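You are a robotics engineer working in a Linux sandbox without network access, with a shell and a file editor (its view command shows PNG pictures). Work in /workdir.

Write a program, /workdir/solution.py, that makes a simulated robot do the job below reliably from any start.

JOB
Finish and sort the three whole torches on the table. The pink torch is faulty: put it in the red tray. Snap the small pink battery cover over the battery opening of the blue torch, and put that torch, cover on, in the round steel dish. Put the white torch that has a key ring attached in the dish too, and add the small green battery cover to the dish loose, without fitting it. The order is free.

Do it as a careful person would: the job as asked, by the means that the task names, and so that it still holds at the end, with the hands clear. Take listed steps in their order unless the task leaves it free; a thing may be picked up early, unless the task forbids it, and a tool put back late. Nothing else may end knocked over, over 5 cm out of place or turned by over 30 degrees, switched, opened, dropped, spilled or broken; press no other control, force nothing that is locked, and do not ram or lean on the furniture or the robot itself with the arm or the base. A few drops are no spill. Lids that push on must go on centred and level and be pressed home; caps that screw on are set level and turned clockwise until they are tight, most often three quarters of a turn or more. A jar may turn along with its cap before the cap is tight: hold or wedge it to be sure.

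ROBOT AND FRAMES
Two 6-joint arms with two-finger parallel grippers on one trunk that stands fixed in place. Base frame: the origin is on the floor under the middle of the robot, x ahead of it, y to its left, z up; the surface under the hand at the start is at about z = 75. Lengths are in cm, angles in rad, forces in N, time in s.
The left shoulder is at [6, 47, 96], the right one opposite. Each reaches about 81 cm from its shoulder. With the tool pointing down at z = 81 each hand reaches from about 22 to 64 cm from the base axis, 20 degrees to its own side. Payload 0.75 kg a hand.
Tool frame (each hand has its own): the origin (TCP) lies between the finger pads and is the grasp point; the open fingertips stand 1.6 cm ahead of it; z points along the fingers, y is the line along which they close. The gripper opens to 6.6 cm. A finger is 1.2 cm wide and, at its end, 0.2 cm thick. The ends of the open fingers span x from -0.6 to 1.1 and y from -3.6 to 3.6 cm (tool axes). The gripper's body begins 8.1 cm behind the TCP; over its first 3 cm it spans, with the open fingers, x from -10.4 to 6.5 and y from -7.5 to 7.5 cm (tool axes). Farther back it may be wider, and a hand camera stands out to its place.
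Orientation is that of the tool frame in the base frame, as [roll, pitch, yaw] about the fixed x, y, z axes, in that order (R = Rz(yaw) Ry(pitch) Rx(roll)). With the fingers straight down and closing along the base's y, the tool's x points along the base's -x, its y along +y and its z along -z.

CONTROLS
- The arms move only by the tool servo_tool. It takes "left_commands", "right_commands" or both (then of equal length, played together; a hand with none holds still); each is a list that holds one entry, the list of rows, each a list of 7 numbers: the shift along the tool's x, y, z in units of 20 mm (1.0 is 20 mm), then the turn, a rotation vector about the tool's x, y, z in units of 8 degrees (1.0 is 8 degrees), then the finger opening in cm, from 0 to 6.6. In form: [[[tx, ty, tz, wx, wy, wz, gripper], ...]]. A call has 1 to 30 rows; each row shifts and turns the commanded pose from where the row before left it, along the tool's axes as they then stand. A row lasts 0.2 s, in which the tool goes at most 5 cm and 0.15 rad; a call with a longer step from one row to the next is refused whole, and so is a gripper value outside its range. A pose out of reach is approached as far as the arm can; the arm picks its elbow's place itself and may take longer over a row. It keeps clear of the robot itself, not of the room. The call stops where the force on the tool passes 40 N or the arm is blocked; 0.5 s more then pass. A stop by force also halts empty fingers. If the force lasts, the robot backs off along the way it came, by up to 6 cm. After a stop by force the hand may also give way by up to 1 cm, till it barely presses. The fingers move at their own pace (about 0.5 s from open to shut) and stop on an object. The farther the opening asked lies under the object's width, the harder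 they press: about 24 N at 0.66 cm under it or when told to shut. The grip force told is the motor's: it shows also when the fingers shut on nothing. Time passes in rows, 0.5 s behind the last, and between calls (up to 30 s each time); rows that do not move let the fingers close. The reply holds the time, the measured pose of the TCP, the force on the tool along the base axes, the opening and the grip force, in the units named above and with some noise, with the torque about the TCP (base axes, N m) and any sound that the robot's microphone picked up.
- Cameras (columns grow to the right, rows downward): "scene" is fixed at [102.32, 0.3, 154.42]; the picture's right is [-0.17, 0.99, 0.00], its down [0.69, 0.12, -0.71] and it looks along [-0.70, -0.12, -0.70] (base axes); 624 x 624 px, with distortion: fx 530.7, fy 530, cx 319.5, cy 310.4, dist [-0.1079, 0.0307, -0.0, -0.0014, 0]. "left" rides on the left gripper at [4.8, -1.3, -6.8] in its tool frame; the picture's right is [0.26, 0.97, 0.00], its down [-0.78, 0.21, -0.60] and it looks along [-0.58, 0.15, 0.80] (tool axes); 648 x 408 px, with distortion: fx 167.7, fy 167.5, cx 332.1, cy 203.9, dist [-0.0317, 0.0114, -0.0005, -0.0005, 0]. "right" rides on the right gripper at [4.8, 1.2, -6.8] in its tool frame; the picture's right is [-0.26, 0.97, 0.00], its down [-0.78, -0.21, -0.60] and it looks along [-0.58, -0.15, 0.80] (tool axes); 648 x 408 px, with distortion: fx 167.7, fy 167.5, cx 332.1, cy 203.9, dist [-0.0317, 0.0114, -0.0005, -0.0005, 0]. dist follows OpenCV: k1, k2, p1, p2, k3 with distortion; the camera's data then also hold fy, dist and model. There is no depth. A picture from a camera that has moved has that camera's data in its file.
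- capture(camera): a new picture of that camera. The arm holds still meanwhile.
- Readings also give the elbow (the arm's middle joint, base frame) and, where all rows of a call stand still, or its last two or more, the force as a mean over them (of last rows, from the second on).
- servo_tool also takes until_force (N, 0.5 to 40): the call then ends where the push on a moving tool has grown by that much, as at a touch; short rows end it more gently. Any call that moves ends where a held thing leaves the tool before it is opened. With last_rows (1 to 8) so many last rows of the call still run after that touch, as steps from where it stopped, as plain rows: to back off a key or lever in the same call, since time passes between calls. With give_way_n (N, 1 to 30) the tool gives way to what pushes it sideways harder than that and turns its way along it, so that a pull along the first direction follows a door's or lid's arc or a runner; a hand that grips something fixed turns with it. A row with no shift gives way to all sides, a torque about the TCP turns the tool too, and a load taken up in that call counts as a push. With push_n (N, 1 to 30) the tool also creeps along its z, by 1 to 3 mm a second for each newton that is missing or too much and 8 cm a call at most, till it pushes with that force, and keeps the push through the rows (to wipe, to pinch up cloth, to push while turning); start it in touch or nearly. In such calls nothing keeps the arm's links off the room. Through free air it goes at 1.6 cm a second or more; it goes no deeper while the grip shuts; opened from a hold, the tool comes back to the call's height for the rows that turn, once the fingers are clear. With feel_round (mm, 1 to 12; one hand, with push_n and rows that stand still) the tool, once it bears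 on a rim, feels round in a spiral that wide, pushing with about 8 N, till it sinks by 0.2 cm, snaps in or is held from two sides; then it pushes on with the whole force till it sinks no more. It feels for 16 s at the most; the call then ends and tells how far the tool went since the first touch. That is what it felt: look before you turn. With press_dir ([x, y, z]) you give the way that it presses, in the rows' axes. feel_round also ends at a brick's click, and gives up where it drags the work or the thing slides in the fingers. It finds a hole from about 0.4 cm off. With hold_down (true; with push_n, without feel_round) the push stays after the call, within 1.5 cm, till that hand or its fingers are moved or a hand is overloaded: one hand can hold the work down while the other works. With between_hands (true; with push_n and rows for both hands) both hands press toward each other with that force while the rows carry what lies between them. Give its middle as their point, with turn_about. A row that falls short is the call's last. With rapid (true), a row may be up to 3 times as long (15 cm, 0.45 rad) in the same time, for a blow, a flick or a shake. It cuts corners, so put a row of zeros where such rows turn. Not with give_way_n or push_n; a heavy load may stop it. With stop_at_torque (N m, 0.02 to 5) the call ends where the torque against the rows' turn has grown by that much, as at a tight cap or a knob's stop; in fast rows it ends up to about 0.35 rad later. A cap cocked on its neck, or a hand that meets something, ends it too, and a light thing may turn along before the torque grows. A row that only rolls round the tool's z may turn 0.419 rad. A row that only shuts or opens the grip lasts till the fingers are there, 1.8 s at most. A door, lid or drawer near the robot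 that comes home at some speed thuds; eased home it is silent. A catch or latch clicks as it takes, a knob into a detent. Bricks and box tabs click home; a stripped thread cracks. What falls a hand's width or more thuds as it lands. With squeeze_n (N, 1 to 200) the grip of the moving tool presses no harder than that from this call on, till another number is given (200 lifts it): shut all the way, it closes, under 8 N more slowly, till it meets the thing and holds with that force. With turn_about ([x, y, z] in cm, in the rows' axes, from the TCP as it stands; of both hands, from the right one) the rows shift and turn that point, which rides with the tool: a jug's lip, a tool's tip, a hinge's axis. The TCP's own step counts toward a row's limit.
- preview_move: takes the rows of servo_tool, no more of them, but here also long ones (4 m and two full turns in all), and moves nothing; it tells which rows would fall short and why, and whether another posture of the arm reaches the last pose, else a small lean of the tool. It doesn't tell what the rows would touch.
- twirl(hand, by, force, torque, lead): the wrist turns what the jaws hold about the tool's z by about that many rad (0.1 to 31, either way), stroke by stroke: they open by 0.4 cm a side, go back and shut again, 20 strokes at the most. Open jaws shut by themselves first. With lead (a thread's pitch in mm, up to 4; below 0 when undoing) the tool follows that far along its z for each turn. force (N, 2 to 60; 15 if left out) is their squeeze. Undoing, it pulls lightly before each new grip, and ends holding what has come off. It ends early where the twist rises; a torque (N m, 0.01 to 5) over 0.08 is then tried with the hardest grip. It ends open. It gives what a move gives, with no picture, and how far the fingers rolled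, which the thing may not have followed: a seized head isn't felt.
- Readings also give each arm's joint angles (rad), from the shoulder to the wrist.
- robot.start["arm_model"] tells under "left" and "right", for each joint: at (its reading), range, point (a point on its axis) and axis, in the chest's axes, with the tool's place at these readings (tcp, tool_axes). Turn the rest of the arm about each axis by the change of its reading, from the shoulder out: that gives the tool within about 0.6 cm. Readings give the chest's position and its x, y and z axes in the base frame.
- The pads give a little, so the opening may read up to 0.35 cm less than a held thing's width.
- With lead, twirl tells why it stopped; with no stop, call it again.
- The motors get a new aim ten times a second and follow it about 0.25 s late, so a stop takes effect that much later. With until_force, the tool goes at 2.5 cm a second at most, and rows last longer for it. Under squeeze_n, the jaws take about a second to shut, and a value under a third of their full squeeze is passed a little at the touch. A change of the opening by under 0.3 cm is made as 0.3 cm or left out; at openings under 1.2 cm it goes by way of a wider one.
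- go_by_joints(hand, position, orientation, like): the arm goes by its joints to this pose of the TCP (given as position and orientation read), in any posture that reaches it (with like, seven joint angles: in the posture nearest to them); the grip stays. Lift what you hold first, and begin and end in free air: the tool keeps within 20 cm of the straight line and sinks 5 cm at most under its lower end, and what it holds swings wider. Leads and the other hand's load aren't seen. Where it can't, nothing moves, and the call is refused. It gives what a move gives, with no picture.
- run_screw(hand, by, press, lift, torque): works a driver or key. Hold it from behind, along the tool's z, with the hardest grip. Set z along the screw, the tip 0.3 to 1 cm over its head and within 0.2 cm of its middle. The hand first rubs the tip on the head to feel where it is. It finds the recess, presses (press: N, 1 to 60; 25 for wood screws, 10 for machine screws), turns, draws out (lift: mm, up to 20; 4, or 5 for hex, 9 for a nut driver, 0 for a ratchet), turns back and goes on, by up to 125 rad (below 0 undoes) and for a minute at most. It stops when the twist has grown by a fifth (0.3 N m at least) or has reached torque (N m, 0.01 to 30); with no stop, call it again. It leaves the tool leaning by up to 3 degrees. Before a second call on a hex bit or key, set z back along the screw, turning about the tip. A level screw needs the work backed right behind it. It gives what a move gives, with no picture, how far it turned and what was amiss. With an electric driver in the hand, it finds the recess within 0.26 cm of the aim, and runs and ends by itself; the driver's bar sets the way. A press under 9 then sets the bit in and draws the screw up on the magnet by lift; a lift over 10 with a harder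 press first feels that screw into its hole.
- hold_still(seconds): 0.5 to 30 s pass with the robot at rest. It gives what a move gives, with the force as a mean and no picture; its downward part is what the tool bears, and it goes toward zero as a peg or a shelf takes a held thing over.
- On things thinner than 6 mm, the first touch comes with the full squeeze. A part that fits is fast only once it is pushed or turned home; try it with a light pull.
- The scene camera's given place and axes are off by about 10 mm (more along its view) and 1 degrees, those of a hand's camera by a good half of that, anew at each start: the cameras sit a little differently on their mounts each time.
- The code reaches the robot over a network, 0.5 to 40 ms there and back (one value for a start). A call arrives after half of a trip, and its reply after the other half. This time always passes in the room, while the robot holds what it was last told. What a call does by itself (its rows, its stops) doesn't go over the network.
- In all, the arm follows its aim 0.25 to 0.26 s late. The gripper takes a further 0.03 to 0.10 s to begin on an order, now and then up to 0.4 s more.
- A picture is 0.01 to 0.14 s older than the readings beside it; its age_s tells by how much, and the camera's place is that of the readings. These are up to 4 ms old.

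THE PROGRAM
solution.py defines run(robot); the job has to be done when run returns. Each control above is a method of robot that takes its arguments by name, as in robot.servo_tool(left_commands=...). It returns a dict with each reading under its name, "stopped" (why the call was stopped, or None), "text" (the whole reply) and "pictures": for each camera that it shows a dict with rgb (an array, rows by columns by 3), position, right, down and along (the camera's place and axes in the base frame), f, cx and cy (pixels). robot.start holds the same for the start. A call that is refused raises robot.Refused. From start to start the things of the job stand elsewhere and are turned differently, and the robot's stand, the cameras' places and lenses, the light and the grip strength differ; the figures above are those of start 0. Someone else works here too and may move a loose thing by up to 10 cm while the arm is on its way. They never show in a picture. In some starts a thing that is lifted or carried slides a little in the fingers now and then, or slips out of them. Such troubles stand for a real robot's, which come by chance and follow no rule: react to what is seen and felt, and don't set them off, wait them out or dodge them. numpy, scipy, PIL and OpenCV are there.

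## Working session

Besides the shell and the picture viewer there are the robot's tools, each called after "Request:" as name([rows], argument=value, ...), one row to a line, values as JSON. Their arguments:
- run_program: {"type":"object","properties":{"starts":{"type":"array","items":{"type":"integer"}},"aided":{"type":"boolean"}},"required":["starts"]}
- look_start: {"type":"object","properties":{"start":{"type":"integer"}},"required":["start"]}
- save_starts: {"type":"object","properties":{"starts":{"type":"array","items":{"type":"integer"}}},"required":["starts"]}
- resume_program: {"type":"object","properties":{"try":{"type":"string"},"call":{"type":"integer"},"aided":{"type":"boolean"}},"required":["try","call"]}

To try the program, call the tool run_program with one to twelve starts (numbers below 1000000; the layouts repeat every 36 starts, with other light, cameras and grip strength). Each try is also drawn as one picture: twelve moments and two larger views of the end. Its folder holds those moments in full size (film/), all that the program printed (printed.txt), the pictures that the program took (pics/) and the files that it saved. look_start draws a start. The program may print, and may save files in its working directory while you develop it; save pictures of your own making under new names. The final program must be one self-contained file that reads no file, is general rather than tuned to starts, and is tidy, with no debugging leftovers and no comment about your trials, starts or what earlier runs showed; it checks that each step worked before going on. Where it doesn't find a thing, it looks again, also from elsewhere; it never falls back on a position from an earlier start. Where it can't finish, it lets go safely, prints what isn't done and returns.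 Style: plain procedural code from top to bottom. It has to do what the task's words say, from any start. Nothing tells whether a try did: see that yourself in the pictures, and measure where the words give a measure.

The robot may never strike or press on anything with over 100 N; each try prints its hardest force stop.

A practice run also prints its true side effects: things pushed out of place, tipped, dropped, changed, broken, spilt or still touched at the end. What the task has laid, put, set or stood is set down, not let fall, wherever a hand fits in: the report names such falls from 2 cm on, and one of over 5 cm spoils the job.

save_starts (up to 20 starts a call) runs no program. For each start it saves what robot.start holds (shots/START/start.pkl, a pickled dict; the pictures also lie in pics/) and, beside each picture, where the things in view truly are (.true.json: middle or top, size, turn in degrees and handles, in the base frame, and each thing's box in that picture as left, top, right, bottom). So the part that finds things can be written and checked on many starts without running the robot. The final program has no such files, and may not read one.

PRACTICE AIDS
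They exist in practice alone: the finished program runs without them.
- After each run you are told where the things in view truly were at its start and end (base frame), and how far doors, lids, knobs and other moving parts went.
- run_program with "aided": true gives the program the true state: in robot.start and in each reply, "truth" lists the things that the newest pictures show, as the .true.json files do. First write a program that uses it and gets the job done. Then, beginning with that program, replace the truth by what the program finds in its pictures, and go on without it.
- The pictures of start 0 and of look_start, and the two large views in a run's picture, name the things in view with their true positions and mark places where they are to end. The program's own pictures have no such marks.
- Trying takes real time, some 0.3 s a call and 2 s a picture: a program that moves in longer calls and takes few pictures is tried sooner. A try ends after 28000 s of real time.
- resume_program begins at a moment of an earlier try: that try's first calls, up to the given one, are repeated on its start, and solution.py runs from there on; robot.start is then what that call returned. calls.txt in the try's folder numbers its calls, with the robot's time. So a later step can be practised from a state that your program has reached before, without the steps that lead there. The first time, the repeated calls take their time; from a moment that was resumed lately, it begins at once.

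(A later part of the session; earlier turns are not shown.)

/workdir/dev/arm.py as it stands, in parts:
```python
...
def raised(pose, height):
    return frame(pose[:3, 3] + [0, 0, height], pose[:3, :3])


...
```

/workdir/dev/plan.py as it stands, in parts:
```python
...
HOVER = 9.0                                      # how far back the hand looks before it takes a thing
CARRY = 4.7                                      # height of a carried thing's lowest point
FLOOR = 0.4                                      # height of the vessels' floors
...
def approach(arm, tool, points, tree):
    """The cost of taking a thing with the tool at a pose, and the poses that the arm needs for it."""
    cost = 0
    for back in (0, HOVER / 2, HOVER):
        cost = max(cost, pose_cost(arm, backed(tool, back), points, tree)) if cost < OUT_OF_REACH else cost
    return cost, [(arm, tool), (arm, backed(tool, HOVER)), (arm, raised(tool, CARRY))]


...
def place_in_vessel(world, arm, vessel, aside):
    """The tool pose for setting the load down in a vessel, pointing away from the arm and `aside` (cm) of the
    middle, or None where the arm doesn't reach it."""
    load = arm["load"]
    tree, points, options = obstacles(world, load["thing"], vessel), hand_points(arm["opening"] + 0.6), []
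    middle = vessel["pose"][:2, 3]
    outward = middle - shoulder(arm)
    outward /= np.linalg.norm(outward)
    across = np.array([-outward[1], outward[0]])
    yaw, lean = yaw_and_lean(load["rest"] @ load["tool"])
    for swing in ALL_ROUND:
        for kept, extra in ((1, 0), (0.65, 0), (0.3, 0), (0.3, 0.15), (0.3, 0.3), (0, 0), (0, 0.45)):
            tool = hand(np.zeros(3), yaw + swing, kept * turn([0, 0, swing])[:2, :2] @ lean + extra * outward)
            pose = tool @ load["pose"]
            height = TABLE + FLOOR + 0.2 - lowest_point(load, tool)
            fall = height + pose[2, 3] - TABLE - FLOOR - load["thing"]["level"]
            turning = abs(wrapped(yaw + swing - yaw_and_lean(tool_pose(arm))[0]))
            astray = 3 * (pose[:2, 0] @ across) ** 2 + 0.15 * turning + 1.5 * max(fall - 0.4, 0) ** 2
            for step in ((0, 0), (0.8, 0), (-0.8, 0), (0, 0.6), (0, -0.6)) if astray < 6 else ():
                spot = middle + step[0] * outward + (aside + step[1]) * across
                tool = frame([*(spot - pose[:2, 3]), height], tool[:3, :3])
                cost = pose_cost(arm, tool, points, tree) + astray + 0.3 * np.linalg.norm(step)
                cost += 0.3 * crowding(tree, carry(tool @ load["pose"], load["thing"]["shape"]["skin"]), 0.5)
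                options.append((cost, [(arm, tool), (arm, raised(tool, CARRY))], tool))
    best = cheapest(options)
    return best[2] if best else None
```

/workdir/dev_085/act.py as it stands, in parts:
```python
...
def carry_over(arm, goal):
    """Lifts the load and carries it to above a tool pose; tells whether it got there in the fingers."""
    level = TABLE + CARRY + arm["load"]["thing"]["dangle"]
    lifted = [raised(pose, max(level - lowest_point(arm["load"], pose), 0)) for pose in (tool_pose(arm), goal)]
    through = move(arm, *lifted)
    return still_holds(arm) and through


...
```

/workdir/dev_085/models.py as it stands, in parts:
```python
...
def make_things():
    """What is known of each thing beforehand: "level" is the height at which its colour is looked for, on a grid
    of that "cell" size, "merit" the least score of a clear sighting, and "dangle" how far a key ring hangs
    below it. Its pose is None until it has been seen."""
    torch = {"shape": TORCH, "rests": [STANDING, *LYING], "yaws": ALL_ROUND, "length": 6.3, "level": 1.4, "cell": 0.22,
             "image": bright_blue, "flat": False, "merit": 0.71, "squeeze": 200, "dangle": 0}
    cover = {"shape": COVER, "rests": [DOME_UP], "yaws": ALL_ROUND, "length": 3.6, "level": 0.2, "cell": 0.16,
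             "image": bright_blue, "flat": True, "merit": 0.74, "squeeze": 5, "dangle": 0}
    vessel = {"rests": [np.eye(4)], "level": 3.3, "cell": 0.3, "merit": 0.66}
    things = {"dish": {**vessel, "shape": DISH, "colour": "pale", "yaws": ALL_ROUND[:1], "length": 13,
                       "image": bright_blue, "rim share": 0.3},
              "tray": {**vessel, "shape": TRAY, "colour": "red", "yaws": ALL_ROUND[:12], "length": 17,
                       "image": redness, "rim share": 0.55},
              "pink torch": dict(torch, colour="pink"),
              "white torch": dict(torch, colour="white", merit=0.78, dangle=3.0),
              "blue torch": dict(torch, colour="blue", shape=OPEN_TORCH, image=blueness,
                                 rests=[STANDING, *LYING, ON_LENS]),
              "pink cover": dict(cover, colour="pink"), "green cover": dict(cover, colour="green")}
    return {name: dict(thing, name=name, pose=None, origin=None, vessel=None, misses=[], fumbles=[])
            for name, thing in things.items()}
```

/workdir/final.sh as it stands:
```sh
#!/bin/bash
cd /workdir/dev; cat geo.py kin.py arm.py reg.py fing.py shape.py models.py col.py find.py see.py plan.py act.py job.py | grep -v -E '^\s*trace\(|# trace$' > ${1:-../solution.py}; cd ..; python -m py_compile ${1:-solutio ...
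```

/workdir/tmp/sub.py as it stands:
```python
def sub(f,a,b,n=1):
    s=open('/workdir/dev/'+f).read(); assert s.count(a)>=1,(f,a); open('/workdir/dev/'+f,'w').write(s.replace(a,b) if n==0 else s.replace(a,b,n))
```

```bash
cd /workdir && cat dev/see.py; cat dev/spy.py
```

```text
# ---------------------------------------------------------------- looking with a hand

def snap_view(arm):
    """A picture from the hand's camera, posed as the arm believes."""
    view = make_view(arm["robot"].capture(camera=arm["side"])["pictures"][arm["side"]])
    arm["read"] = view["given"] @ inv(arm["given mount"])
    solved = solve_joints(arm["chain"], arm["read"], arm["joints"])
    arm["joints"] = arm["joints"] if solved is None else solved
    view["given"], view["pose"] = arm["read"] @ arm["mount"], tool_pose(arm) @ arm["mount"]
    return view


def look(world, arm):
    """A picture located on the table's print, which also tells where the tool truly is."""
    view = snap_view(arm)
    believed = view["pose"]
    nearest = sorted(world["map"][1:], key=lambda other: np.linalg.norm(other["pose"][:2, 3] - believed[:2, 3]))[:1]
    fits = [(25, believed)]
    for reach in (1.5, 4.5):
        view["pose"] = believed
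        fits.append((locate(view, world["map"][:1] + nearest, reach), view["pose"]))
        if fits[-1][0] > 90:
            break
    view["pose"] = max(fits, key=lambda fit: fit[0])[1]
    view["located"] = [fit[0] for fit in fits[1:]]  # trace
    arm["drift"] = gap(arm["read"], view["pose"] @ inv(arm["mount"]))
    return view


def parking(arm, swing=0.0, rise=0.0):
    """The pose in which a hand waits, or that pose swung outward round the shoulder and raised."""
    side = np.sign(shoulder(arm)[1])
    return on_table(*shoulder(arm), side * swing) @ hand([22, -10 * side, 25 + rise], 0)


def is_at(arm, pose):
    return np.linalg.norm(gap(tool_pose(arm), pose)[:3]) < 4


def park(arm):
    """Takes a hand up and aside."""
    if not is_at(arm, parking(arm)):
        now = tool_pose(arm)
        clear = raised(now, max(TABLE + 14 - now[2, 3], 0.1))
        if not move(arm, clear, parking(arm)):
            move(arm, parking(arm))


def hiding(arm, pose, eye):
    """How many patches of the table's middle an arm hides from an eye, with its tool at a pose."""
    joints = np.array(forward(arm["chain"], joints_for(arm, pose))[2][1:])
    body = np.vstack([*np.linspace(joints[:-1], joints[1:], 20), carry(pose, hand_points(WIDE))])
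    shadow = on_level(frame(eye), body - eye, TABLE)[:, :2]
    return len(np.unique(shadow[np.all(np.abs(shadow - [47, -2]) < [24, 41], axis=1)] // 4, axis=0))


def scene_view(world):
    """A picture from the scene camera, for which a parked hand steps out of the way if need be."""
    parked = [arm for arm in world["arms"] if is_at(arm, parking(arm))]
    for arm in parked:
        place = min((parking(arm, swing, rise) for swing, rise in product((0, 0.45, 0.9, 1.4), (0, 14))),
                    key=lambda pose: hiding(arm, pose, world["map"][0]["pose"][:3, 3]) // 3)
        if not is_at(arm, place):
            move(arm, place)
    view = make_view(world["robot"].capture(camera="scene")["pictures"]["scene"])
    for arm in parked:
        park(arm)
    return dict(view, pose=world["map"][0]["pose"], fixed=True)


def calibrate(arm):
    """Finds the camera's place on the gripper from the fingers, held up against the wall."""
    side = 1 if arm["side"] == "left" else -1
    fits = []
    for lean in ([0.85, -0.52 * side], [1.05, -0.3 * side], [0.7, -0.8 * side]):
        move(arm, hand([48, 20 * side, 103], -0.55 * side, lean))
        shots = []
        for opening in (2.5, WIDE):
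            set_grip(arm, opening)
            shots.append((snap_view(arm), arm["opening"]))
        fits.append(fit_mount(shots, arm["given mount"]))
        trace("calibrate", arm["side"], round(fits[-1][1], 2))
        if fits[-1][1] > 0.6:
            break
    arm["mount"] = max(fits, key=lambda fit: fit[1])[0]


def survey(world):
    """Calibrates both hands, and ties pictures from them and from the scene camera into one map."""
    scene = make_view(world["robot"].start["pictures"]["scene"])
    views = [scene]
    for arm, side in zip(world["arms"], (1, -1)):
        move(arm, hand([30, 24 * side, 102], 0))
    for arm, side in zip(world["arms"], (1, -1)):
        calibrate(arm)
        for x, y, z in ((46, 16, 95), (32, 8, 92), (32, 30, 95)):
            move(arm, hand([x, y * side, z], -0.5 * side))
            view = snap_view(arm)
            if locate(view, [scene], 6) >= 30:
                views.append(view)
        park(arm)
    adjust(views, [(2.0, 0.015)] + [(0.4, 0.08)] * (len(views) - 1))
    world["map"] = views


# ---- development only
import pickle, time, os, traceback
np.set_printoptions(suppress=True,linewidth=220,precision=2)
LOG=[]; OUT=open('trace.txt','w'); QUIET=[0]
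def fmt(a):
    if isinstance(a,tuple): return ' '.join(map(fmt,a))
    if isinstance(a,np.ndarray) and a.shape==(4,4): return '<%s %s>'%(a[:3,3],np.degrees(Rotation.from_matrix(a[:3,:3]).as_euler('xyz')).round(0))
    if isinstance(a,np.ndarray) and a.shape==(6,): return str(np.r_[a[:3],np.degrees(a[3:]).round(1)])
    return str(a)
def trace(*a): print(len(LOG)-1,*map(fmt,a),file=OUT,flush=True)
def log(tag,r,**extra):
    d={k:v for k,v in r.items() if k not in('pictures',)}
    d['pictures']={c:{k:(cv2.imencode('.png',v)[1] if k=='rgb' else v) for k,v in p.items()} for c,p in r.get('pictures',{}).items()}
    d['tag']=tag; d.update(extra); LOG.append(d)
def unlog(d):
    r={k:v for k,v in d.items() if k not in('tag','args')}
    r['pictures']={c:{k:(cv2.imdecode(v,cv2.IMREAD_COLOR) if k=='rgb' else v) for k,v in p.items()} for c,p in d['pictures'].items()}
    return r
class Spy:
    def __init__(s,robot):
        s.robot=robot; s.start=robot.start; s.Refused=robot.Refused; s.old=[]
        if robot.start['clock']>0.5 and 'FRESH' not in globals():
            d,n=open('/workdir/dev/replay.txt').read().split(); s.old=pickle.load(open(f'/workdir/runs/{d}/log.pkl','rb'))[:int(n)+1]; s.start=unlog(s.old[0])
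        log('start',s.start)
    def __getattr__(s,name):
        def f(**k):
            if len(LOG)<len(s.old):
                d=s.old[len(LOG)]; r=unlog(d)
                if d['tag']!=name or repr(d['args'])!=repr(k): trace('MISMATCH',name,d['tag'])
                if d['tag']!=name: raise RuntimeError('replay')
            else: r=getattr(s.robot,name)(**k)
            log(name,r,args=k)
            ex=[l for l in r['text'].split('\n') if not l.startswith(('left_','right_','chest','clock','left joints','right joints','taken','stops so far'))]
            if ex: trace('!!',' | '.join(ex)[:200])
            if r.get('truth') and name=='capture' and k['camera']!='scene':
                p=np.array(r['pictures'][k['camera']]['position'][:2])
                t=[(t['name'][:3],*t['centre'],t['yaw'],t['tilt']) for t in r['truth'] if t['name'] in('covered torch','torch','battery cover') and np.linalg.norm(p-t['centre'][:2])<11]
                if t: trace('      T',t)
            return r
        return f
VIEWS={}; WORLD=[]
_look,_survey,_run=look,survey,run
def look(world,arm):
    v=_look(world,arm); VIEWS[len(LOG)-1]=dict(pose=v['pose'],mount=arm['mount'],located=v['located'],load=arm['load'] and arm['load']['pose']); return v
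def survey(world):
    _survey(world); WORLD.append(world); trace('map',len(world['map']))
def run(robot):
    t=time.time()
    try: _run(Spy(robot))
    except Done:
        try: after(WORLD[0])
        except Exception: traceback.print_exc(); traceback.print_exc(file=OUT)
    except Exception: traceback.print_exc(); traceback.print_exc(file=OUT)
    trace('real time',round(time.time()-t))
    pickle.dump(LOG,open('log.pkl','wb'))
    pickle.dump(dict(views=VIEWS,map=[{k:w[k] for k in('rgb','lens','dist','pose','given')} for w in WORLD[0]['map']] if WORLD else None),open('views.pkl','wb'))
class Done(Exception): pass
def save(world,name):
    rb=world['robot']; world['robot']=None
    for a in world['arms']: a['robot']=None
    w=dict(world,**{v:{k:world[v][k] for k in('rgb','lens','dist','pose','given','fixed')} for v in('view','first view')},things={k:dict({f:t[f] for f in('pose','misses','origin','fumbles') if f in t},vessel=t['vessel'] and t['vessel']['name']) for k,t in world['things'].items()},arms=[dict(a,load=a['load'] and dict(a['load'],thing=a['load']['thing']['name'])) for a in world['arms']],map=[{k:w[k] for k in('rgb','lens','dist','pose','given')} for w in world['map']])
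    pickle.dump(w,open(name+'.pkl','wb')); world['robot']=rb
    for a in world['arms']: a['robot']=rb
    trace('STATE',name) if not name.startswith('after') else None
def restore(robot,path):
    w=pickle.load(open('/workdir/runs/'+path+'.pkl','rb')); w['robot']=robot; T=make_things()
    for k,t in T.items(): t.update(w['things'][k])
    w['things']=T
    for t in T.values(): t['vessel']=t['vessel'] and T[t['vessel']]
    for a in w['arms']:
        a['robot']=robot
        if a['load']: a['load']['thing']=T[a['load']['thing']]
    WORLD.append(w); return w
SKIP=()
def after(world): pass
import warnings; warnings.filterwarnings("ignore",message="Gimbal")
```

```bash
cd /workdir/tmp && cat > ed.py <<'EOF'
from sub import sub
sub('models.py','''"merit" the least score of a clear sighting, and "dangle" how far a key ring hangs
    below it. Its pose is None until it has been seen."""''','''"merit" the least score of a clear sighting, and "carry" the height at which its lowest
    point is carried: low for what slips easily, high over a dangling key ring. Its pose is None until it is seen."""''')
sub('models.py','"squeeze": 200, "dangle": 0}','"squeeze": 200, "carry": 5.5}')
sub('models.py','"squeeze": 5, "dangle": 0}','"squeeze": 5, "carry": 4.7}')
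sub('models.py','merit=0.78, dangle=3.0)','merit=0.78, carry=7.7)')
sub('act.py','''TABLE + CARRY + arm["load"]["thing"]["dangle"]''','''TABLE + arm["load"]["thing"]["carry"]''')
sub('plan.py','''CARRY = 4.7                                      # height of a carried thing's lowest point''','''LIFT = 5.0                                       # how far the hand has to be able to rise with its load''')
sub('plan.py','raised(tool, CARRY))]\n','raised(tool, LIFT))]\n')
sub('plan.py','raised(tool, CARRY))], tool','raised(tool, LIFT))], tool')
EOF
python ed.py; cd .. && grep -n CARRY dev/*.py; ./mk.sh; cat final.sh
```

```text
#!/bin/bash
cd /workdir/dev; cat geo.py kin.py arm.py reg.py fing.py shape.py models.py col.py find.py see.py plan.py act.py job.py | grep -v -E '^\s*trace\(|# trace$' > ${1:-../solution.py}; cd ..; python -m py_compile ${1:-solution.py}
```

Request:
run_program(starts=[2021,2023,2030,2031,2032,2033,2034,2035,2036,2037,2038,2039])

```text
start 2021: the program ran to its end; ended at 552 s after 278 calls; force stops 0; side effects: none; picture: runs/087_start2021/film.png
truly, at the start (base frame, cm): torch middle [45.6, -5.5, 76.5], turned -179.0 degrees; red reject tray middle [31.3, 23.2, 76.7], turned 168.0 degrees; covered torch middle [25.7, -4.7, 76.5], turned -99.0 degrees; steel parts dish middle [39.9, -19.5, 76.7], turned 26.0 degrees; battery cover middle [25.2, -20.5, 75.2], turned 40.0 degrees; torch middle [59.9, -32.9, 76.2], turned -69.0 degrees; battery cover middle [30.0, 0.0, 75.2], turned 90.0 degrees; mating upper half middle [52.0, 3.8, 75.7], turned 41.0 degrees; lower shell middle [53.5, -0.1, 75.7], turned 71.0 degrees; hair tie middle [61.7, -46.2, 81.1], turned 90.0 degrees; light module middle [53.4, -6.1, 75.7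], turned -131.0 degrees; tuck box lid middle [62.0, -47.0, 80.4], turned to -0.0 degrees (shut 0.0, open 150.0); mating upper half middle [58.0, -0.7, 75.7], turned -166.0 degrees; light module middle [53.1, -12.0, 75.5], turned -96.0 degrees; light module middle [56.6, -7.7, 75.7], turned -106.0 degrees; mating upper half middle [59.9, 3.5, 75.5], turned 161.0 degrees
truly, at the end (base frame, cm): torch middle [33.0, 23.9, 76.6], turned -54.0 degrees; red reject tray middle [31.3, 23.2, 76.7], turned 168.0 degrees; covered torch middle [40.6, -21.2, 76.9], turned 16.0 degrees; steel parts dish middle [39.9, -19.5, 76.7], turned 26.0 degrees; battery cover middle [40.0, -19.9, 75.6], turned 43.0 degrees; torch middle [40.2, -18.0, 76.6], turned 10.0 degrees; press ram middle [54.0, 37.0, 91.0], slid to -0.0 (shut 0.0, open 5.2); battery cover middle [39.8, -20.8, 78.7], turned 16.0 degrees; hair tie middle [61.7, -46.2, 81.1], turned 90.0 degrees; tuck box lid middle [62.0, -47.0, 80.4], turned to -0.0 degrees (shut 0.0, open 150.0); light module middle [53.1, -12.0, 75.5], turned -96.0 degrees; tuck box middle [61.7, -47.0, 77.7], turned 90.0 degrees; light module middle [57.0, -15.9, 75.5], turned -80.0 degrees; index card middle [46.0, -67.0, 75.1], turned 90.0 degrees
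truly, parts that move: tuck box lid turns from 0 (shut) to 150 (open) degrees: -0 at the start, -0 to -0 on the way, -0 at the end; press lever turns from 0 (shut) to 100 (open) degrees: -0 at the start, -0 to -0 on the way, -0 at the end; press ram slides from 0 (shut) to 52 (open) mm: -0 at the start, -0 to -0 on the way, -0 at the end; screwdriver direction slider slides from 0 (shut) to 7 (open) mm: 0 at the start, 0 to 0 on the way, 0 at the end; screwdriver run key slides from 0 (shut) to 2 (open) mm: -0 at the start, -0 to -0 on the way, -0 at the end; torch button slides from 0 (shut) to 1 (open) mm: -0 at the start, -0 to -0 on the way, -0 at the end; module switch slides from 0 (shut) to 0 (open) mm: -0 at the start, -0 to -0 on the way, -0 at the end

start 2023: the program ran to its end; ended at 571 s after 287 calls; force stops 0; side effects: none; picture: runs/087_start2023/film.png
truly, at the start (base frame, cm): torch middle [40.0, -0.7, 76.5], turned -109.0 degrees; red reject tray middle [26.3, 26.4, 76.7], turned -47.0 degrees; covered torch middle [25.8, -19.2, 76.5], turned 4.0 degrees; steel parts dish middle [37.9, -17.0, 76.7], turned -161.0 degrees; battery cover middle [33.2, -27.7, 75.2], turned -134.0 degrees; torch middle [59.9, -27.9, 76.2], turned -69.0 degrees; battery cover middle [30.0, 5.0, 75.2], turned 90.0 degrees; hair tie middle [61.7, -41.2, 81.1], turned 90.0 degrees; index card middle [46.0, -62.0, 75.1], turned 90.0 degrees; tuck box lid middle [62.0, -42.0, 80.4], turned to -0.0 degrees (shut 0.0, open 150.0); mating upper half middle [52.0, 8.8, 75.7], turned 41.0 degrees; lower shell middle [53.5, 4.9, 75.7], turned 71.0 degrees; light module middle [53.4, -1.1, 75.7], turned -131.0 degrees; tuck box middle [61.7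, -42.0, 77.7], turned 90.0 degrees; sponge middle [59.5, -61.0, 76.6]; light module middle [53.1, -7.0, 75.5], turned -96.0 degrees
truly, at the end (base frame, cm): torch middle [27.3, 27.4, 76.6], turned -66.0 degrees; red reject tray middle [26.3, 26.4, 76.7], turned -47.0 degrees; covered torch middle [38.8, -18.9, 76.9], turned 17.0 degrees; steel parts dish middle [37.9, -17.0, 76.7], turned -161.0 degrees; battery cover middle [37.9, -17.3, 75.6], turned -137.0 degrees; torch middle [37.2, -15.5, 76.8], turned 19.0 degrees; press lever middle [48.9, 46.2, 100.2], turned to -0.0 degrees (shut 0.0, open 100.0); press ram middle [54.0, 42.0, 91.0], slid to -0.0 (shut 0.0, open 5.2); battery cover middle [38.2, -19.4, 78.8], turned 17.0 degrees; hair tie middle [61.7, -41.2, 81.1], turned 90.0 degrees; index card middle [46.0, -62.0, 75.1], turned 90.0 degrees; tuck box lid middle [62.0, -42.0, 80.4], turned to -0.0 degrees (shut 0.0, open 150.0); tuck box middle [61.7, -42.0, 77.7], turned 90.0 degrees; microfibre cloth middle [24.8, -71.3, 75.3], its own corners [[35.6, -81.5, 75.3], [35.1, -61.1, 75.3], [14.5, -61.5, 75.3], [15.0, -81.9, 75.4]], 100% lying open; mating upper half middle [52.0, 8.8, 75.7], turned 41.0 degrees
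truly, parts that move: tuck box lid turns from 0 (shut) to 150 (open) degrees: -0 at the start, -0 to -0 on the way, -0 at the end; press lever turns from 0 (shut) to 100 (open) degrees: -0 at the start, -0 to -0 on the way, -0 at the end; press ram slides from 0 (shut) to 52 (open) mm: -0 at the start, -0 to -0 on the way, -0 at the end; screwdriver direction slider slides from 0 (shut) to 7 (open) mm: 0 at the start, 0 to 0 on the way, 0 at the end; screwdriver run key slides from 0 (shut) to 2 (open) mm: -0 at the start, -0 to -0 on the way, -0 at the end; module switch slides from 0 (shut) to 0 (open) mm: -0 at the start, -0 to -0 on the way, -0 at the end; torch button slides from 0 (shut) to 1 (open) mm: -0 at the start, -0 to -0 on the way, -0 at the end

start 2030: the program ran to its end; ended at 543 s after 277 calls; force stops 0; side effects: none; picture: runs/087_start2030/film.png
truly, at the start (base frame, cm): torch middle [49.2, -4.3, 76.5], turned -32.0 degrees; red reject tray middle [30.7, 27.3, 76.7], turned 80.0 degrees; covered torch middle [33.7, -15.8, 76.5], turned 40.0 degrees; steel parts dish middle [46.6, -21.7, 76.7], turned 10.0 degrees; battery cover middle [23.5, -26.6, 75.2], turned 141.0 degrees; torch middle [64.9, -27.9, 76.2], turned -69.0 degrees; battery cover middle [35.0, 5.0, 75.2], turned 90.0 degrees; mating upper half middle [57.0, 8.8, 75.7], turned 41.0 degrees; lower shell middle [58.5, 4.9, 75.7], turned 71.0 degrees; hair tie middle [66.7, -41.2, 81.1], turned 90.0 degrees; light module middle [58.4, -1.1, 75.7], turned -131.0 degrees; light module middle [58.1, -7.0, 75.5], turned -96.0 degrees; light module middle [62.0, -10.9, 75.5], turned -80.0 degrees; tuck box lid middle [67.0, -42.0, 80.4], turned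 to -0.0 degrees (shut 0.0, open 150.0); mating upper half middle [63.0, 4.3, 75.7], turned -166.0 degrees; light module middle [61.6, -2.7, 75.7], turned -106.0 degrees
truly, at the end (base frame, cm): torch middle [28.8, 26.4, 76.6], turned -56.0 degrees; red reject tray middle [30.7, 27.3, 76.7], turned 80.0 degrees; covered torch middle [47.2, -22.5, 76.7], turned 52.0 degrees; steel parts dish middle [46.6, -21.7, 76.7], turned 10.0 degrees; torch middle [44.7, -20.3, 76.8], turned 41.0 degrees; battery cover middle [45.3, -22.3, 77.4], turned 52.0 degrees; press ram middle [59.0, 42.0, 91.0], slid to -0.0 (shut 0.0, open 5.2); index card middle [51.0, -62.0, 75.1], turned 90.0 degrees; microfibre cloth middle [29.8, -71.3, 75.3], its own corners [[40.6, -81.5, 75.3], [40.1, -61.1, 75.3], [19.5, -61.5, 75.3], [20.0, -81.9, 75.4]], 100% lying open; hair tie middle [66.7, -41.2, 81.1], turned 90.0 degrees; tuck box lid middle [67.0, -42.0, 80.4], turned to -0.0 degrees (shut 0.0, open 150.0)
truly, parts that move: tuck box lid turns from 0 (shut) to 150 (open) degrees: -0 at the start, -0 to -0 on the way, -0 at the end; press lever turns from 0 (shut) to 100 (open) degrees: -0 at the start, -0 to -0 on the way, -0 at the end; press ram slides from 0 (shut) to 52 (open) mm: -0 at the start, -0 to -0 on the way, -0 at the end; screwdriver direction slider slides from 0 (shut) to 7 (open) mm: 0 at the start, 0 to 0 on the way, 0 at the end; screwdriver run key slides from 0 (shut) to 2 (open) mm: -0 at the start, -0 to -0 on the way, -0 at the end; torch button slides from 0 (shut) to 1 (open) mm: -0 at the start, -0 to -0 on the way, -0 at the end

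start 2031: the program ran to its end; ended at 545 s after 271 calls; force stops 0; side effects: none; picture: runs/087_start2031/film.png
truly, at the start (base frame, cm): torch middle [41.6, 2.1, 76.5], turned 109.0 degrees; red reject tray middle [31.5, 18.7, 76.7], turned 23.0 degrees; covered torch middle [30.9, 4.6, 76.5], turned 97.0 degrees; steel parts dish middle [43.8, -28.6, 76.7], turned -176.0 degrees; battery cover middle [23.9, -23.1, 75.2], turned 97.0 degrees; torch middle [64.9, -32.9, 76.2], turned -69.0 degrees; battery cover middle [35.0, 0.0, 75.2], turned 90.0 degrees; mating upper half middle [57.0, 3.8, 75.7], turned 41.0 degrees; lower shell middle [58.5, -0.1, 75.7], turned 71.0 degrees; light module middle [58.4, -6.1, 75.7], turned -131.0 degrees; hair tie middle [66.7, -46.2, 81.1], turned 90.0 degrees; tuck box lid middle [67.0, -47.0, 80.4], turned to -0.0 degrees (shut 0.0, open 150.0); light module middle [58.1, -12.0, 75.5], turned -96.0 degrees; mating upper half middle [63.0, -0.7, 75.7], turned -166.0 degrees; light module middle [61.6, -7.7, 75.7], turned -106.0 degrees; light module middle [62.0, -15.9, 75.5], turned -80.0 degrees
truly, at the end (base frame, cm): torch middle [31.3, 19.0, 76.9], turned 134.0 degrees; red reject tray middle [31.5, 18.7, 76.7], turned 23.0 degrees; covered torch middle [44.6, -30.6, 76.7], turned 39.0 degrees; steel parts dish middle [43.8, -28.6, 76.7], turned -176.0 degrees; torch middle [43.4, -26.9, 76.6], turned -148.0 degrees; battery cover middle [42.9, -30.1, 77.8], turned 39.0 degrees; press ram middle [59.0, 37.0, 91.0], slid to -0.0 (shut 0.0, open 5.2); pliers middle [29.9, 73.8, 75.8], turned 180.0 degrees
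truly, parts that move: tuck box lid turns from 0 (shut) to 150 (open) degrees: -0 at the start, -0 to -0 on the way, -0 at the end; press lever turns from 0 (shut) to 100 (open) degrees: -0 at the start, -0 to -0 on the way, -0 at the end; press ram slides from 0 (shut) to 52 (open) mm: -0 at the start, -0 to -0 on the way, -0 at the end; screwdriver direction slider slides from 0 (shut) to 7 (open) mm: 0 at the start, 0 to 0 on the way, 0 at the end; screwdriver run key slides from 0 (shut) to 2 (open) mm: -0 at the start, -0 to -0 on the way, -0 at the end; torch button slides from 0 (shut) to 1 (open) mm: -0 at the start, -0 to -0 on the way, -0 at the end

start 2032: the program ran to its end; ended at 462 s after 244 calls; force stops 0; side effects: none; picture: runs/087_start2032/film.png
truly, at the start (base frame, cm): torch middle [46.9, 17.9, 76.5], turned 156.0 degrees; red reject tray middle [28.9, 29.7, 76.7], turned -144.0 degrees; covered torch middle [29.1, -7.4, 76.5], turned -95.0 degrees; steel parts dish middle [49.9, -19.4, 76.7], turned 115.0 degrees; battery cover middle [28.5, -15.9, 75.2], turned 111.0 degrees; torch middle [64.9, -22.9, 76.2], turned -69.0 degrees; battery cover middle [35.0, 10.0, 75.2], turned 90.0 degrees; mating upper half middle [57.0, 13.8, 75.7], turned 41.0 degrees; lower shell middle [58.5, 9.9, 75.7], turned 71.0 degrees; light module middle [58.4, 3.9, 75.7], turned -131.0 degrees; light module middle [58.1, -1.9, 75.5], turned -96.0 degrees; hair tie middle [66.7, -36.2, 81.1], turned 90.0 degrees; light module middle [62.0, -5.9, 75.5], turned -80.0 degrees; press lever middle [53.9, 51.2, 100.2], turned to -0.0 degrees (shut 0.0, open 100.0); tuck box lid middle [67.0, -37.0, 80.4], turned to -0.0 degrees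 (shut 0.0, open 150.0); mating upper half middle [63.0, 9.4, 75.7], turned -166.0 degrees
truly, at the end (base frame, cm): torch middle [28.7, 29.8, 76.9], turned 150.0 degrees; red reject tray middle [28.9, 29.7, 76.7], turned -144.0 degrees; covered torch middle [51.5, -20.7, 77.3], turned 41.0 degrees; steel parts dish middle [49.9, -19.4, 76.7], turned 115.0 degrees; battery cover middle [50.7, -20.9, 75.6], turned -7.0 degrees; torch middle [49.5, -17.9, 76.6], turned 19.0 degrees; press lever middle [53.9, 51.2, 100.2], turned to -0.0 degrees (shut 0.0, open 100.0); press ram middle [59.0, 47.0, 91.0], slid to -0.0 (shut 0.0, open 5.2); battery cover middle [51.1, -20.8, 79.3], turned 41.0 degrees; microfibre cloth middle [29.8, -66.3, 75.3], its own corners [[40.7, -76.5, 75.3], [40.2, -56.0, 75.3], [19.6, -56.5, 75.3], [20.1, -76.9, 75.4]], 100% lying open; index card middle [51.0, -57.0, 75.1], turned 90.0 degrees; screw jar middle [46.0, 66.0, 78.0], turned 90.0 degrees; hair tie middle [66.7, -36.2, 81.1], turned 90.0 degrees; tuck box lid middle [67.0, -37.0, 80.4], turned to -0.0 degrees (shut 0.0, open 150.0)
truly, parts that move: press lever turns from 0 (shut) to 100 (open) degrees: -0 at the start, -0 to -0 on the way, -0 at the end; tuck box lid turns from 0 (shut) to 150 (open) degrees: -0 at the start, -0 to -0 on the way, -0 at the end; press ram slides from 0 (shut) to 52 (open) mm: -0 at the start, -0 to -0 on the way, -0 at the end; torch button slides from 0 (shut) to 1 (open) mm: -0 at the start, -0 to -0 on the way, -0 at the end

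start 2033: the program ran to its end; ended at 486 s after 254 calls; force stops 0; side effects: none; picture: runs/087_start2033/film.png
truly, at the start (base frame, cm): torch middle [50.5, -0.7, 76.5], turned 118.0 degrees; red reject tray middle [41.2, 33.2, 76.7], turned -79.0 degrees; covered torch middle [37.2, -14.0, 76.5], turned 164.0 degrees; steel parts dish middle [53.7, -17.4, 76.7], turned -73.0 degrees; battery cover middle [29.7, -26.7, 75.2], turned 56.0 degrees; torch middle [69.9, -27.9, 76.2], turned -69.0 degrees; battery cover middle [40.0, 5.0, 75.2], turned 90.0 degrees; mating upper half middle [62.0, 8.8, 75.7], turned 41.0 degrees; lower shell middle [63.5, 4.9, 75.7], turned 71.0 degrees; light module middle [63.1, -7.0, 75.5], turned -96.0 degrees; light module middle [63.4, -1.1, 75.7], turned -131.0 degrees; light module middle [67.0, -10.9, 75.5], turned -80.0 degrees; press lever middle [58.9, 46.2, 100.2], turned to -0.0 degrees (shut 0.0, open 100.0); light module middle [67.3, -5.5, 75.7], turned 59.0 degrees; mating upper half middle [68.0, 4.3, 75.7], turned -166.0 degrees; light module middle [66.6, -2.7, 75.7], turned -106.0 degrees
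truly, at the end (base frame, cm): torch middle [39.5, 31.7, 76.6], turned 136.0 degrees; red reject tray middle [41.2, 33.2, 76.7], turned -79.0 degrees; covered torch middle [54.7, -19.3, 76.9], turned 22.0 degrees; steel parts dish middle [53.7, -17.4, 76.7], turned -73.0 degrees; torch middle [53.5, -15.3, 76.7], turned 7.0 degrees; press lever middle [58.9, 46.2, 100.2], turned to -0.0 degrees (shut 0.0, open 100.0); press ram middle [64.0, 42.0, 91.0], slid to -0.0 (shut 0.0, open 5.2); battery cover middle [54.1, -19.9, 78.8], turned 22.0 degrees; screw jar middle [51.0, 61.0, 78.0], turned 90.0 degrees; microfibre cloth middle [34.8, -71.3, 75.3], its own corners [[45.6, -81.5, 75.3], [45.1, -61.1, 75.3], [24.5, -61.5, 75.3], [25.0, -81.9, 75.4]], 100% lying open; index card middle [56.0, -62.0, 75.1], turned 90.0 degrees
truly, parts that move: press lever turns from 0 (shut) to 100 (open) degrees: -0 at the start, -0 to -0 on the way, -0 at the end; press ram slides from 0 (shut) to 52 (open) mm: -0 at the start, -0 to -0 on the way, -0 at the end; screwdriver direction slider slides from 0 (shut) to 7 (open) mm: 0 at the start, 0 to 0 on the way, 0 at the end; tuck box lid turns from 0 (shut) to 150 (open) degrees: -0 at the start, -0 to -0 on the way, -0 at the end; torch button slides from 0 (shut) to 1 (open) mm: -0 at the start, -0 to -0 on the way, -0 at the end

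start 2034: the program ran to its end; ended at 710 s after 348 calls; force stops 0; side effects: none; picture: runs/087_start2034/film.png
truly, at the start (base frame, cm): torch middle [44.8, -0.1, 76.5], turned -176.0 degrees; red reject tray middle [33.2, 16.8, 76.7], turned -111.0 degrees; covered torch middle [24.0, -10.8, 76.5], turned 133.0 degrees; steel parts dish middle [46.3, -21.2, 76.7], turned -115.0 degrees; battery cover middle [28.4, -38.7, 75.2], turned 177.0 degrees; torch middle [59.9, -27.9, 76.2], turned -69.0 degrees; battery cover middle [30.0, 5.0, 75.2], turned 90.0 degrees; mating upper half middle [52.0, 8.8, 75.7], turned 41.0 degrees; lower shell middle [53.5, 4.9, 75.7], turned 71.0 degrees; light module middle [53.4, -1.1, 75.7], turned -131.0 degrees; light module middle [53.1, -7.0, 75.5], turned -96.0 degrees; mating upper half middle [58.0, 4.3, 75.7], turned -166.0 degrees; light module middle [56.6, -2.7, 75.7], turned -106.0 degrees; mating upper half middle [59.1, 1.3, 75.9], turned 112.0 degrees; mating upper half middle [59.9, 8.5, 75.5], turned 161.0 degrees; light module middle [57.3, -5.5, 75.7], turned 59.0 degrees
truly, at the end (base frame, cm): torch middle [35.2, 17.6, 76.6], turned -53.0 degrees; red reject tray middle [33.2, 16.8, 76.7], turned -111.0 degrees; covered torch middle [47.8, -21.9, 76.9], turned 49.0 degrees; steel parts dish middle [46.2, -21.1, 76.7], turned -114.0 degrees; battery cover middle [46.1, -21.2, 75.6], turned -151.0 degrees; torch middle [45.0, -19.3, 76.8], turned 15.0 degrees; press lever middle [48.9, 46.2, 100.2], turned to -0.0 degrees (shut 0.0, open 100.0); press ram middle [54.0, 42.0, 91.0], slid to -0.0 (shut 0.0, open 5.2); battery cover middle [47.0, -22.2, 78.7], turned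 49.0 degrees; screw jar middle [41.0, 61.0, 78.0], turned 90.0 degrees; hair tie middle [61.7, -41.2, 81.1], turned 90.0 degrees; tuck box lid middle [62.0, -42.0, 80.4], turned to -0.0 degrees (shut 0.0, open 150.0); tuck box middle [61.7, -42.0, 77.7], turned 90.0 degrees; microfibre cloth middle [24.8, -71.3, 75.3], its own corners [[35.6, -81.5, 75.3], [35.1, -61.1, 75.3], [14.5, -61.5, 75.3], [15.0, -81.9, 75.4]], 100% lying open
truly, parts that move: press lever turns from 0 (shut) to 100 (open) degrees: -0 at the start, -0 to -0 on the way, -0 at the end; press ram slides from 0 (shut) to 52 (open) mm: -0 at the start, -0 to -0 on the way, -0 at the end; tuck box lid turns from 0 (shut) to 150 (open) degrees: -0 at the start, -0 to -0 on the way, -0 at the end; screwdriver run key slides from 0 (shut) to 2 (open) mm: -0 at the start, -0 to -0 on the way, -0 at the end; screwdriver direction slider slides from 0 (shut) to 7 (open) mm: 0 at the start, 0 to 0 on the way, 0 at the end; module switch slides from 0 (shut) to 0 (open) mm: -0 at the start, -0 to -0 on the way, -0 at the end; torch button slides from 0 (shut) to 1 (open) mm: -0 at the start, -0 to -0 on the way, -0 at the end

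start 2035: the program ran to its end; ended at 573 s after 305 calls; force stops 0; side effects: none; picture: runs/087_start2035/film.png
truly, at the start (base frame, cm): torch middle [49.7, 20.0, 76.5], turned 142.0 degrees; red reject tray middle [32.2, 25.7, 76.7], turned -125.0 degrees; covered torch middle [29.9, 0.2, 76.5], turned -176.0 degrees; steel parts dish middle [48.4, 0.2, 76.7], turned 76.0 degrees; battery cover middle [30.1, -25.8, 75.2], turned 31.0 degrees; torch middle [69.9, -17.9, 76.2], turned -69.0 degrees; battery cover middle [40.0, 15.0, 75.2], turned 90.0 degrees; mating upper half middle [62.0, 18.8, 75.7], turned 41.0 degrees; lower shell middle [63.5, 14.9, 75.7], turned 71.0 degrees; light module middle [63.4, 8.9, 75.7], turned -131.0 degrees; press lever middle [58.9, 56.2, 100.2], turned to -0.0 degrees (shut 0.0, open 100.0); light module middle [63.1, 3.0, 75.5], turned -96.0 degrees; mating upper half middle [68.0, 14.3, 75.7], turned -166.0 degrees; light module middle [66.6, 7.3, 75.7], turned -106.0 degrees; press ram middle [64.0, 52.0, 91.0], slid to -0.0 (shut 0.0, open 5.2); mating upper half middle [69.9, 18.5, 75.5], turned 161.0 degrees
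truly, at the end (base frame, cm): torch middle [33.3, 27.5, 76.6], turned 150.0 degrees; red reject tray middle [32.2, 25.7, 76.7], turned -125.0 degrees; covered torch middle [49.3, -1.9, 76.7], turned 23.0 degrees; steel parts dish middle [48.4, 0.2, 76.7], turned 76.0 degrees; battery cover middle [49.5, -0.3, 75.6], turned -50.0 degrees; torch middle [47.8, 1.3, 77.0], turned 30.0 degrees; microfibre cloth middle [34.8, -61.3, 75.3], its own corners [[45.6, -71.5, 75.3], [45.1, -51.1, 75.3], [24.5, -51.5, 75.3], [25.0, -71.9, 75.4]], 100% lying open; press lever middle [58.9, 56.2, 100.2], turned to -0.0 degrees (shut 0.0, open 100.0); index card middle [56.0, -52.0, 75.1], turned 90.0 degrees; press ram middle [64.0, 52.0, 91.0], slid to -0.0 (shut 0.0, open 5.2)
truly, parts that move: press lever turns from 0 (shut) to 100 (open) degrees: -0 at the start, -0 to -0 on the way, -0 at the end; press ram slides from 0 (shut) to 52 (open) mm: -0 at the start, -0 to -0 on the way, -0 at the end; tuck box lid turns from 0 (shut) to 150 (open) degrees: -0 at the start, -0 to -0 on the way, -0 at the end; torch button slides from 0 (shut) to 1 (open) mm: -0 at the start, -0 to -0 on the way, -0 at the end

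start 2036: the program ran to its end; ended at 512 s after 245 calls; force stops 1, the hardest at 40 N; side effects: none; picture: runs/087_start2036/film.png
truly, at the start (base frame, cm): torch middle [46.9, 8.9, 76.5], turned -85.0 degrees; red reject tray middle [36.9, 22.7, 76.7], turned 153.0 degrees; covered torch middle [27.8, 9.3, 76.5], turned -117.0 degrees; steel parts dish middle [45.6, -6.9, 76.7], turned -40.0 degrees; battery cover middle [22.8, -12.5, 75.2], turned -124.0 degrees; torch middle [64.9, -22.9, 76.2], turned -69.0 degrees; battery cover middle [35.0, 10.0, 75.2], turned 90.0 degrees; mating upper half middle [57.0, 13.8, 75.7], turned 41.0 degrees; lower shell middle [58.5, 9.9, 75.7], turned 71.0 degrees; light module middle [58.4, 3.9, 75.7], turned -131.0 degrees; light module middle [58.1, -2.0, 75.5], turned -96.0 degrees; mating upper half middle [63.0, 9.3, 75.7], turned -166.0 degrees; light module middle [61.6, 2.3, 75.7], turned -106.0 degrees; mating upper half middle [64.1, 6.3, 75.9], turned 112.0 degrees; mating upper half middle [64.9, 13.5, 75.5], turned 161.0 degrees; light module middle [62.3, -0.5, 75.7], turned 59.0 degrees
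truly, at the end (base frame, cm): torch middle [36.0, 20.7, 76.6], turned -36.0 degrees; red reject tray middle [36.9, 22.7, 76.7], turned 153.0 degrees; covered torch middle [46.3, -8.7, 76.6], turned 36.0 degrees; steel parts dish middle [45.6, -6.9, 76.7], turned -40.0 degrees; battery cover middle [45.6, -7.0, 75.6], turned -134.0 degrees; torch middle [45.2, -5.2, 76.6], turned 27.0 degrees; press lever middle [53.9, 51.2, 100.2], turned to -0.0 degrees (shut 0.0, open 100.0); press ram middle [59.0, 47.0, 91.0], slid to -0.0 (shut 0.0, open 5.2); microfibre cloth middle [29.8, -66.3, 75.3], its own corners [[40.6, -76.5, 75.3], [40.1, -56.1, 75.3], [19.5, -56.5, 75.3], [20.0, -76.9, 75.4]], 100% lying open; index card middle [51.0, -57.0, 75.1], turned 90.0 degrees; battery cover middle [44.5, -7.8, 77.1], turned 36.0 degrees; hair tie middle [66.7, -36.2, 81.1], turned 90.0 degrees; tuck box lid middle [67.0, -37.0, 80.4], turned to -0.0 degrees (shut 0.0, open 150.0); mating upper half middle [57.0, 13.8, 75.7], turned 41.0 degrees
truly, parts that move: press lever turns from 0 (shut) to 100 (open) degrees: -0 at the start, -0 to -0 on the way, -0 at the end; press ram slides from 0 (shut) to 52 (open) mm: -0 at the start, -0 to -0 on the way, -0 at the end; tuck box lid turns from 0 (shut) to 150 (open) degrees: -0 at the start, -0 to -0 on the way, -0 at the end; screwdriver direction slider slides from 0 (shut) to 7 (open) mm: 0 at the start, 0 to 0 on the way, 0 at the end; torch button slides from 0 (shut) to 1 (open) mm: -0 at the start, -0 to -0 on the way, -0 at the end

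start 2037: the program ran to its end; ended at 631 s after 310 calls; force stops 0; side effects: none; picture: runs/087_start2037/film.png
truly, at the start (base frame, cm): torch middle [44.4, 4.8, 76.5], turned -120.0 degrees; red reject tray middle [37.0, 28.6, 76.7], turned -38.0 degrees; covered torch middle [33.3, -0.4, 76.5], turned -17.0 degrees; steel parts dish middle [51.1, -15.6, 76.7], turned 170.0 degrees; battery cover middle [24.8, -9.5, 75.2], turned -69.0 degrees; torch middle [64.9, -22.9, 76.2], turned -69.0 degrees; battery cover middle [35.0, 10.0, 75.2], turned 90.0 degrees; light module middle [58.1, -2.0, 75.5], turned -96.0 degrees; light module middle [62.0, -5.9, 75.5], turned -80.0 degrees; hair tie middle [66.7, -36.2, 81.1], turned 90.0 degrees; light module middle [62.3, -0.5, 75.7], turned 59.0 degrees; light module middle [67.7, -10.7, 75.7], turned -17.0 degrees; tuck box lid middle [67.0, -37.0, 80.4], turned to -0.0 degrees (shut 0.0, open 150.0); light module middle [58.4, 3.9, 75.7], turned -131.0 degrees; light module middle [61.6, 2.3, 75.7], turned -106.0 degrees; tuck box middle [66.7, -37.0, 77.7], turned 90.0 degrees
truly, at the end (base frame, cm): torch middle [37.3, 28.3, 76.9], turned -29.0 degrees; red reject tray middle [37.0, 28.6, 76.7], turned -38.0 degrees; covered torch middle [52.0, -16.9, 76.8], turned 51.0 degrees; steel parts dish middle [51.1, -15.6, 76.7], turned 170.0 degrees; battery cover middle [50.8, -15.8, 75.6], turned -132.0 degrees; torch middle [50.5, -14.2, 76.7], turned 37.0 degrees; press lever middle [53.9, 51.2, 100.2], turned to -0.0 degrees (shut 0.0, open 100.0); press ram middle [59.0, 47.0, 91.0], slid to -0.0 (shut 0.0, open 5.2); battery cover middle [51.1, -17.1, 78.7], turned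 51.0 degrees; microfibre cloth middle [29.8, -66.3, 75.3], its own corners [[40.6, -76.5, 75.3], [40.1, -56.1, 75.3], [19.5, -56.5, 75.3], [20.0, -76.9, 75.4]], 100% lying open; index card middle [51.0, -57.0, 75.1], turned 90.0 degrees; screw jar middle [46.0, 66.0, 78.0], turned 90.0 degrees; hair tie middle [66.7, -36.2, 81.1], turned 90.0 degrees; tuck box lid middle [67.0, -37.0, 80.4], turned to -0.0 degrees (shut 0.0, open 150.0); mating upper half middle [57.0, 13.8, 75.7], turned 41.0 degrees
truly, parts that move: tuck box lid turns from 0 (shut) to 150 (open) degrees: -0 at the start, -0 to -0 on the way, -0 at the end; press lever turns from 0 (shut) to 100 (open) degrees: -0 at the start, -0 to -0 on the way, -0 at the end; press ram slides from 0 (shut) to 52 (open) mm: -0 at the start, -0 to -0 on the way, -0 at the end; screwdriver direction slider slides from 0 (shut) to 7 (open) mm: 0 at the start, 0 to 0 on the way, 0 at the end; module switch slides from 0 (shut) to 0 (open) mm: -0 at the start, -0 to -0 on the way, -0 at the end; torch button slides from 0 (shut) to 1 (open) mm: -0 at the start, -0 to -0 on the way, -0 at the end

start 2038: the program ran to its end; ended at 520 s after 272 calls; force stops 0; side effects: none; picture: runs/087_start2038/film.png
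truly, at the start (base frame, cm): torch middle [47.0, -4.2, 76.5], turned 25.0 degrees; red reject tray middle [40.7, 11.5, 76.7], turned -148.0 degrees; covered torch middle [36.3, -4.6, 76.5], turned 169.0 degrees; steel parts dish middle [47.0, -18.4, 76.7], turned -147.0 degrees; battery cover middle [39.4, -31.0, 75.2], turned -151.0 degrees; torch middle [64.9, -32.9, 76.2], turned -69.0 degrees; battery cover middle [35.0, 0.0, 75.2], turned 90.0 degrees; hair tie middle [66.7, -46.2, 81.1], turned 90.0 degrees; tuck box lid middle [67.0, -47.0, 80.4], turned to -0.0 degrees (shut 0.0, open 150.0); mating upper half middle [57.0, 3.8, 75.7], turned 41.0 degrees; tumbler lid middle [78.7, -41.6, 92.5], turned 90.0 degrees; lower shell middle [58.5, -0.1, 75.7], turned 71.0 degrees; light module middle [58.4, -6.1, 75.7], turned -131.0 degrees; tuck box middle [66.7, -47.0, 77.7], turned 90.0 degrees; light module middle [62.0, -15.9, 75.5], turned -80.0 degrees; light module middle [58.1, -12.0, 75.5], turned -96.0 degrees
truly, at the end (base frame, cm): torch middle [40.4, 11.6, 76.9], turned 134.0 degrees; red reject tray middle [40.7, 11.5, 76.7], turned -148.0 degrees; covered torch middle [47.3, -20.1, 76.8], turned 28.0 degrees; steel parts dish middle [47.0, -18.4, 76.7], turned -148.0 degrees; torch middle [46.6, -16.9, 76.6], turned -156.0 degrees; battery cover middle [45.7, -19.2, 77.7], turned 28.0 degrees; hair tie middle [66.7, -46.2, 81.1], turned 90.0 degrees
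truly, parts that move: tuck box lid turns from 0 (shut) to 150 (open) degrees: -0 at the start, -0 to -0 on the way, -0 at the end; press lever turns from 0 (shut) to 100 (open) degrees: -0 at the start, -0 to -0 on the way, -0 at the end; screwdriver direction slider slides from 0 (shut) to 7 (open) mm: 0 at the start, 0 to 0 on the way, 0 at the end; screwdriver run key slides from 0 (shut) to 2 (open) mm: -0 at the start, -0 to -0 on the way, -0 at the end; press ram slides from 0 (shut) to 52 (open) mm: -0 at the start, -0 to -0 on the way, -0 at the end; module switch slides from 0 (shut) to 0 (open) mm: -0 at the start, -0 to -0 on the way, -0 at the end; torch button slides from 0 (shut) to 1 (open) mm: -0 at the start, -0 to -0 on the way, -0 at the end

start 2039: the program ran to its end; ended at 494 s after 259 calls; force stops 0; side effects: none; picture: runs/087_start2039/film.png
truly, at the start (base frame, cm): torch middle [48.6, -0.7, 76.5], turned -50.0 degrees; red reject tray middle [35.0, 31.8, 76.7], turned 141.0 degrees; covered torch middle [28.0, -0.2, 76.5], turned -85.0 degrees; steel parts dish middle [44.9, -22.2, 76.7], turned 106.0 degrees; battery cover middle [33.4, -30.3, 75.2], turned 88.0 degrees; torch middle [64.9, -27.9, 76.2], turned -69.0 degrees; battery cover middle [35.0, 5.0, 75.2], turned 90.0 degrees; hair tie middle [66.7, -41.2, 81.1], turned 90.0 degrees; tuck box lid middle [67.0, -42.0, 80.4], turned to -0.0 degrees (shut 0.0, open 150.0); mating upper half middle [57.0, 8.8, 75.7], turned 41.0 degrees; tuck box middle [66.7, -42.0, 77.7], turned 90.0 degrees; lower shell middle [58.5, 4.9, 75.7], turned 71.0 degrees; light module middle [58.4, -1.1, 75.7], turned -131.0 degrees; light module middle [62.0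, -10.9, 75.5], turned -80.0 degrees; light module middle [58.1, -7.0, 75.5], turned -96.0 degrees; light module middle [67.7, -15.7, 75.7], turned -17.0 degrees
truly, at the end (base frame, cm): torch middle [33.8, 30.2, 76.6], turned -26.0 degrees; red reject tray middle [35.0, 31.8, 76.7], turned 141.0 degrees; covered torch middle [45.6, -32.9, 76.9], turned -158.0 degrees; steel parts dish middle [44.3, -30.8, 76.7], turned 106.0 degrees; battery cover middle [43.7, -31.6, 75.6], turned 15.0 degrees; torch middle [44.3, -29.7, 76.7], turned -176.0 degrees; press lever middle [53.9, 46.2, 100.2], turned to -0.0 degrees (shut 0.0, open 100.0); battery cover middle [46.2, -32.6, 78.8], turned -157.0 degrees; press ram middle [59.0, 42.0, 91.0], slid to -0.0 (shut 0.0, open 5.2); screw jar middle [46.0, 61.0, 78.0], turned 90.0 degrees; index card middle [51.0, -62.0, 75.1], turned 90.0 degrees; microfibre cloth middle [29.8, -71.3, 75.3], its own corners [[40.6, -81.5, 75.3], [40.1, -61.1, 75.3], [19.5, -61.5, 75.3], [20.0, -81.9, 75.4]], 100% lying open; hair tie middle [66.7, -41.2, 81.1], turned 90.0 degrees; tuck box lid middle [67.0, -42.0, 80.4], turned to -0.0 degrees (shut 0.0, open 150.0)
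truly, parts that move: tuck box lid turns from 0 (shut) to 150 (open) degrees: -0 at the start, -0 to -0 on the way, -0 at the end; press lever turns from 0 (shut) to 100 (open) degrees: -0 at the start, -0 to -0 on the way, -0 at the end; press ram slides from 0 (shut) to 52 (open) mm: -0 at the start, -0 to -0 on the way, -0 at the end; screwdriver direction slider slides from 0 (shut) to 7 (open) mm: 0 at the start, 0 to 0 on the way, 0 at the end; screwdriver run key slides from 0 (shut) to 2 (open) mm: -0 at the start, -0 to -0 on the way, -0 at the end; torch button slides from 0 (shut) to 1 (open) mm: -0 at the start, -0 to -0 on the way, -0 at the end
```

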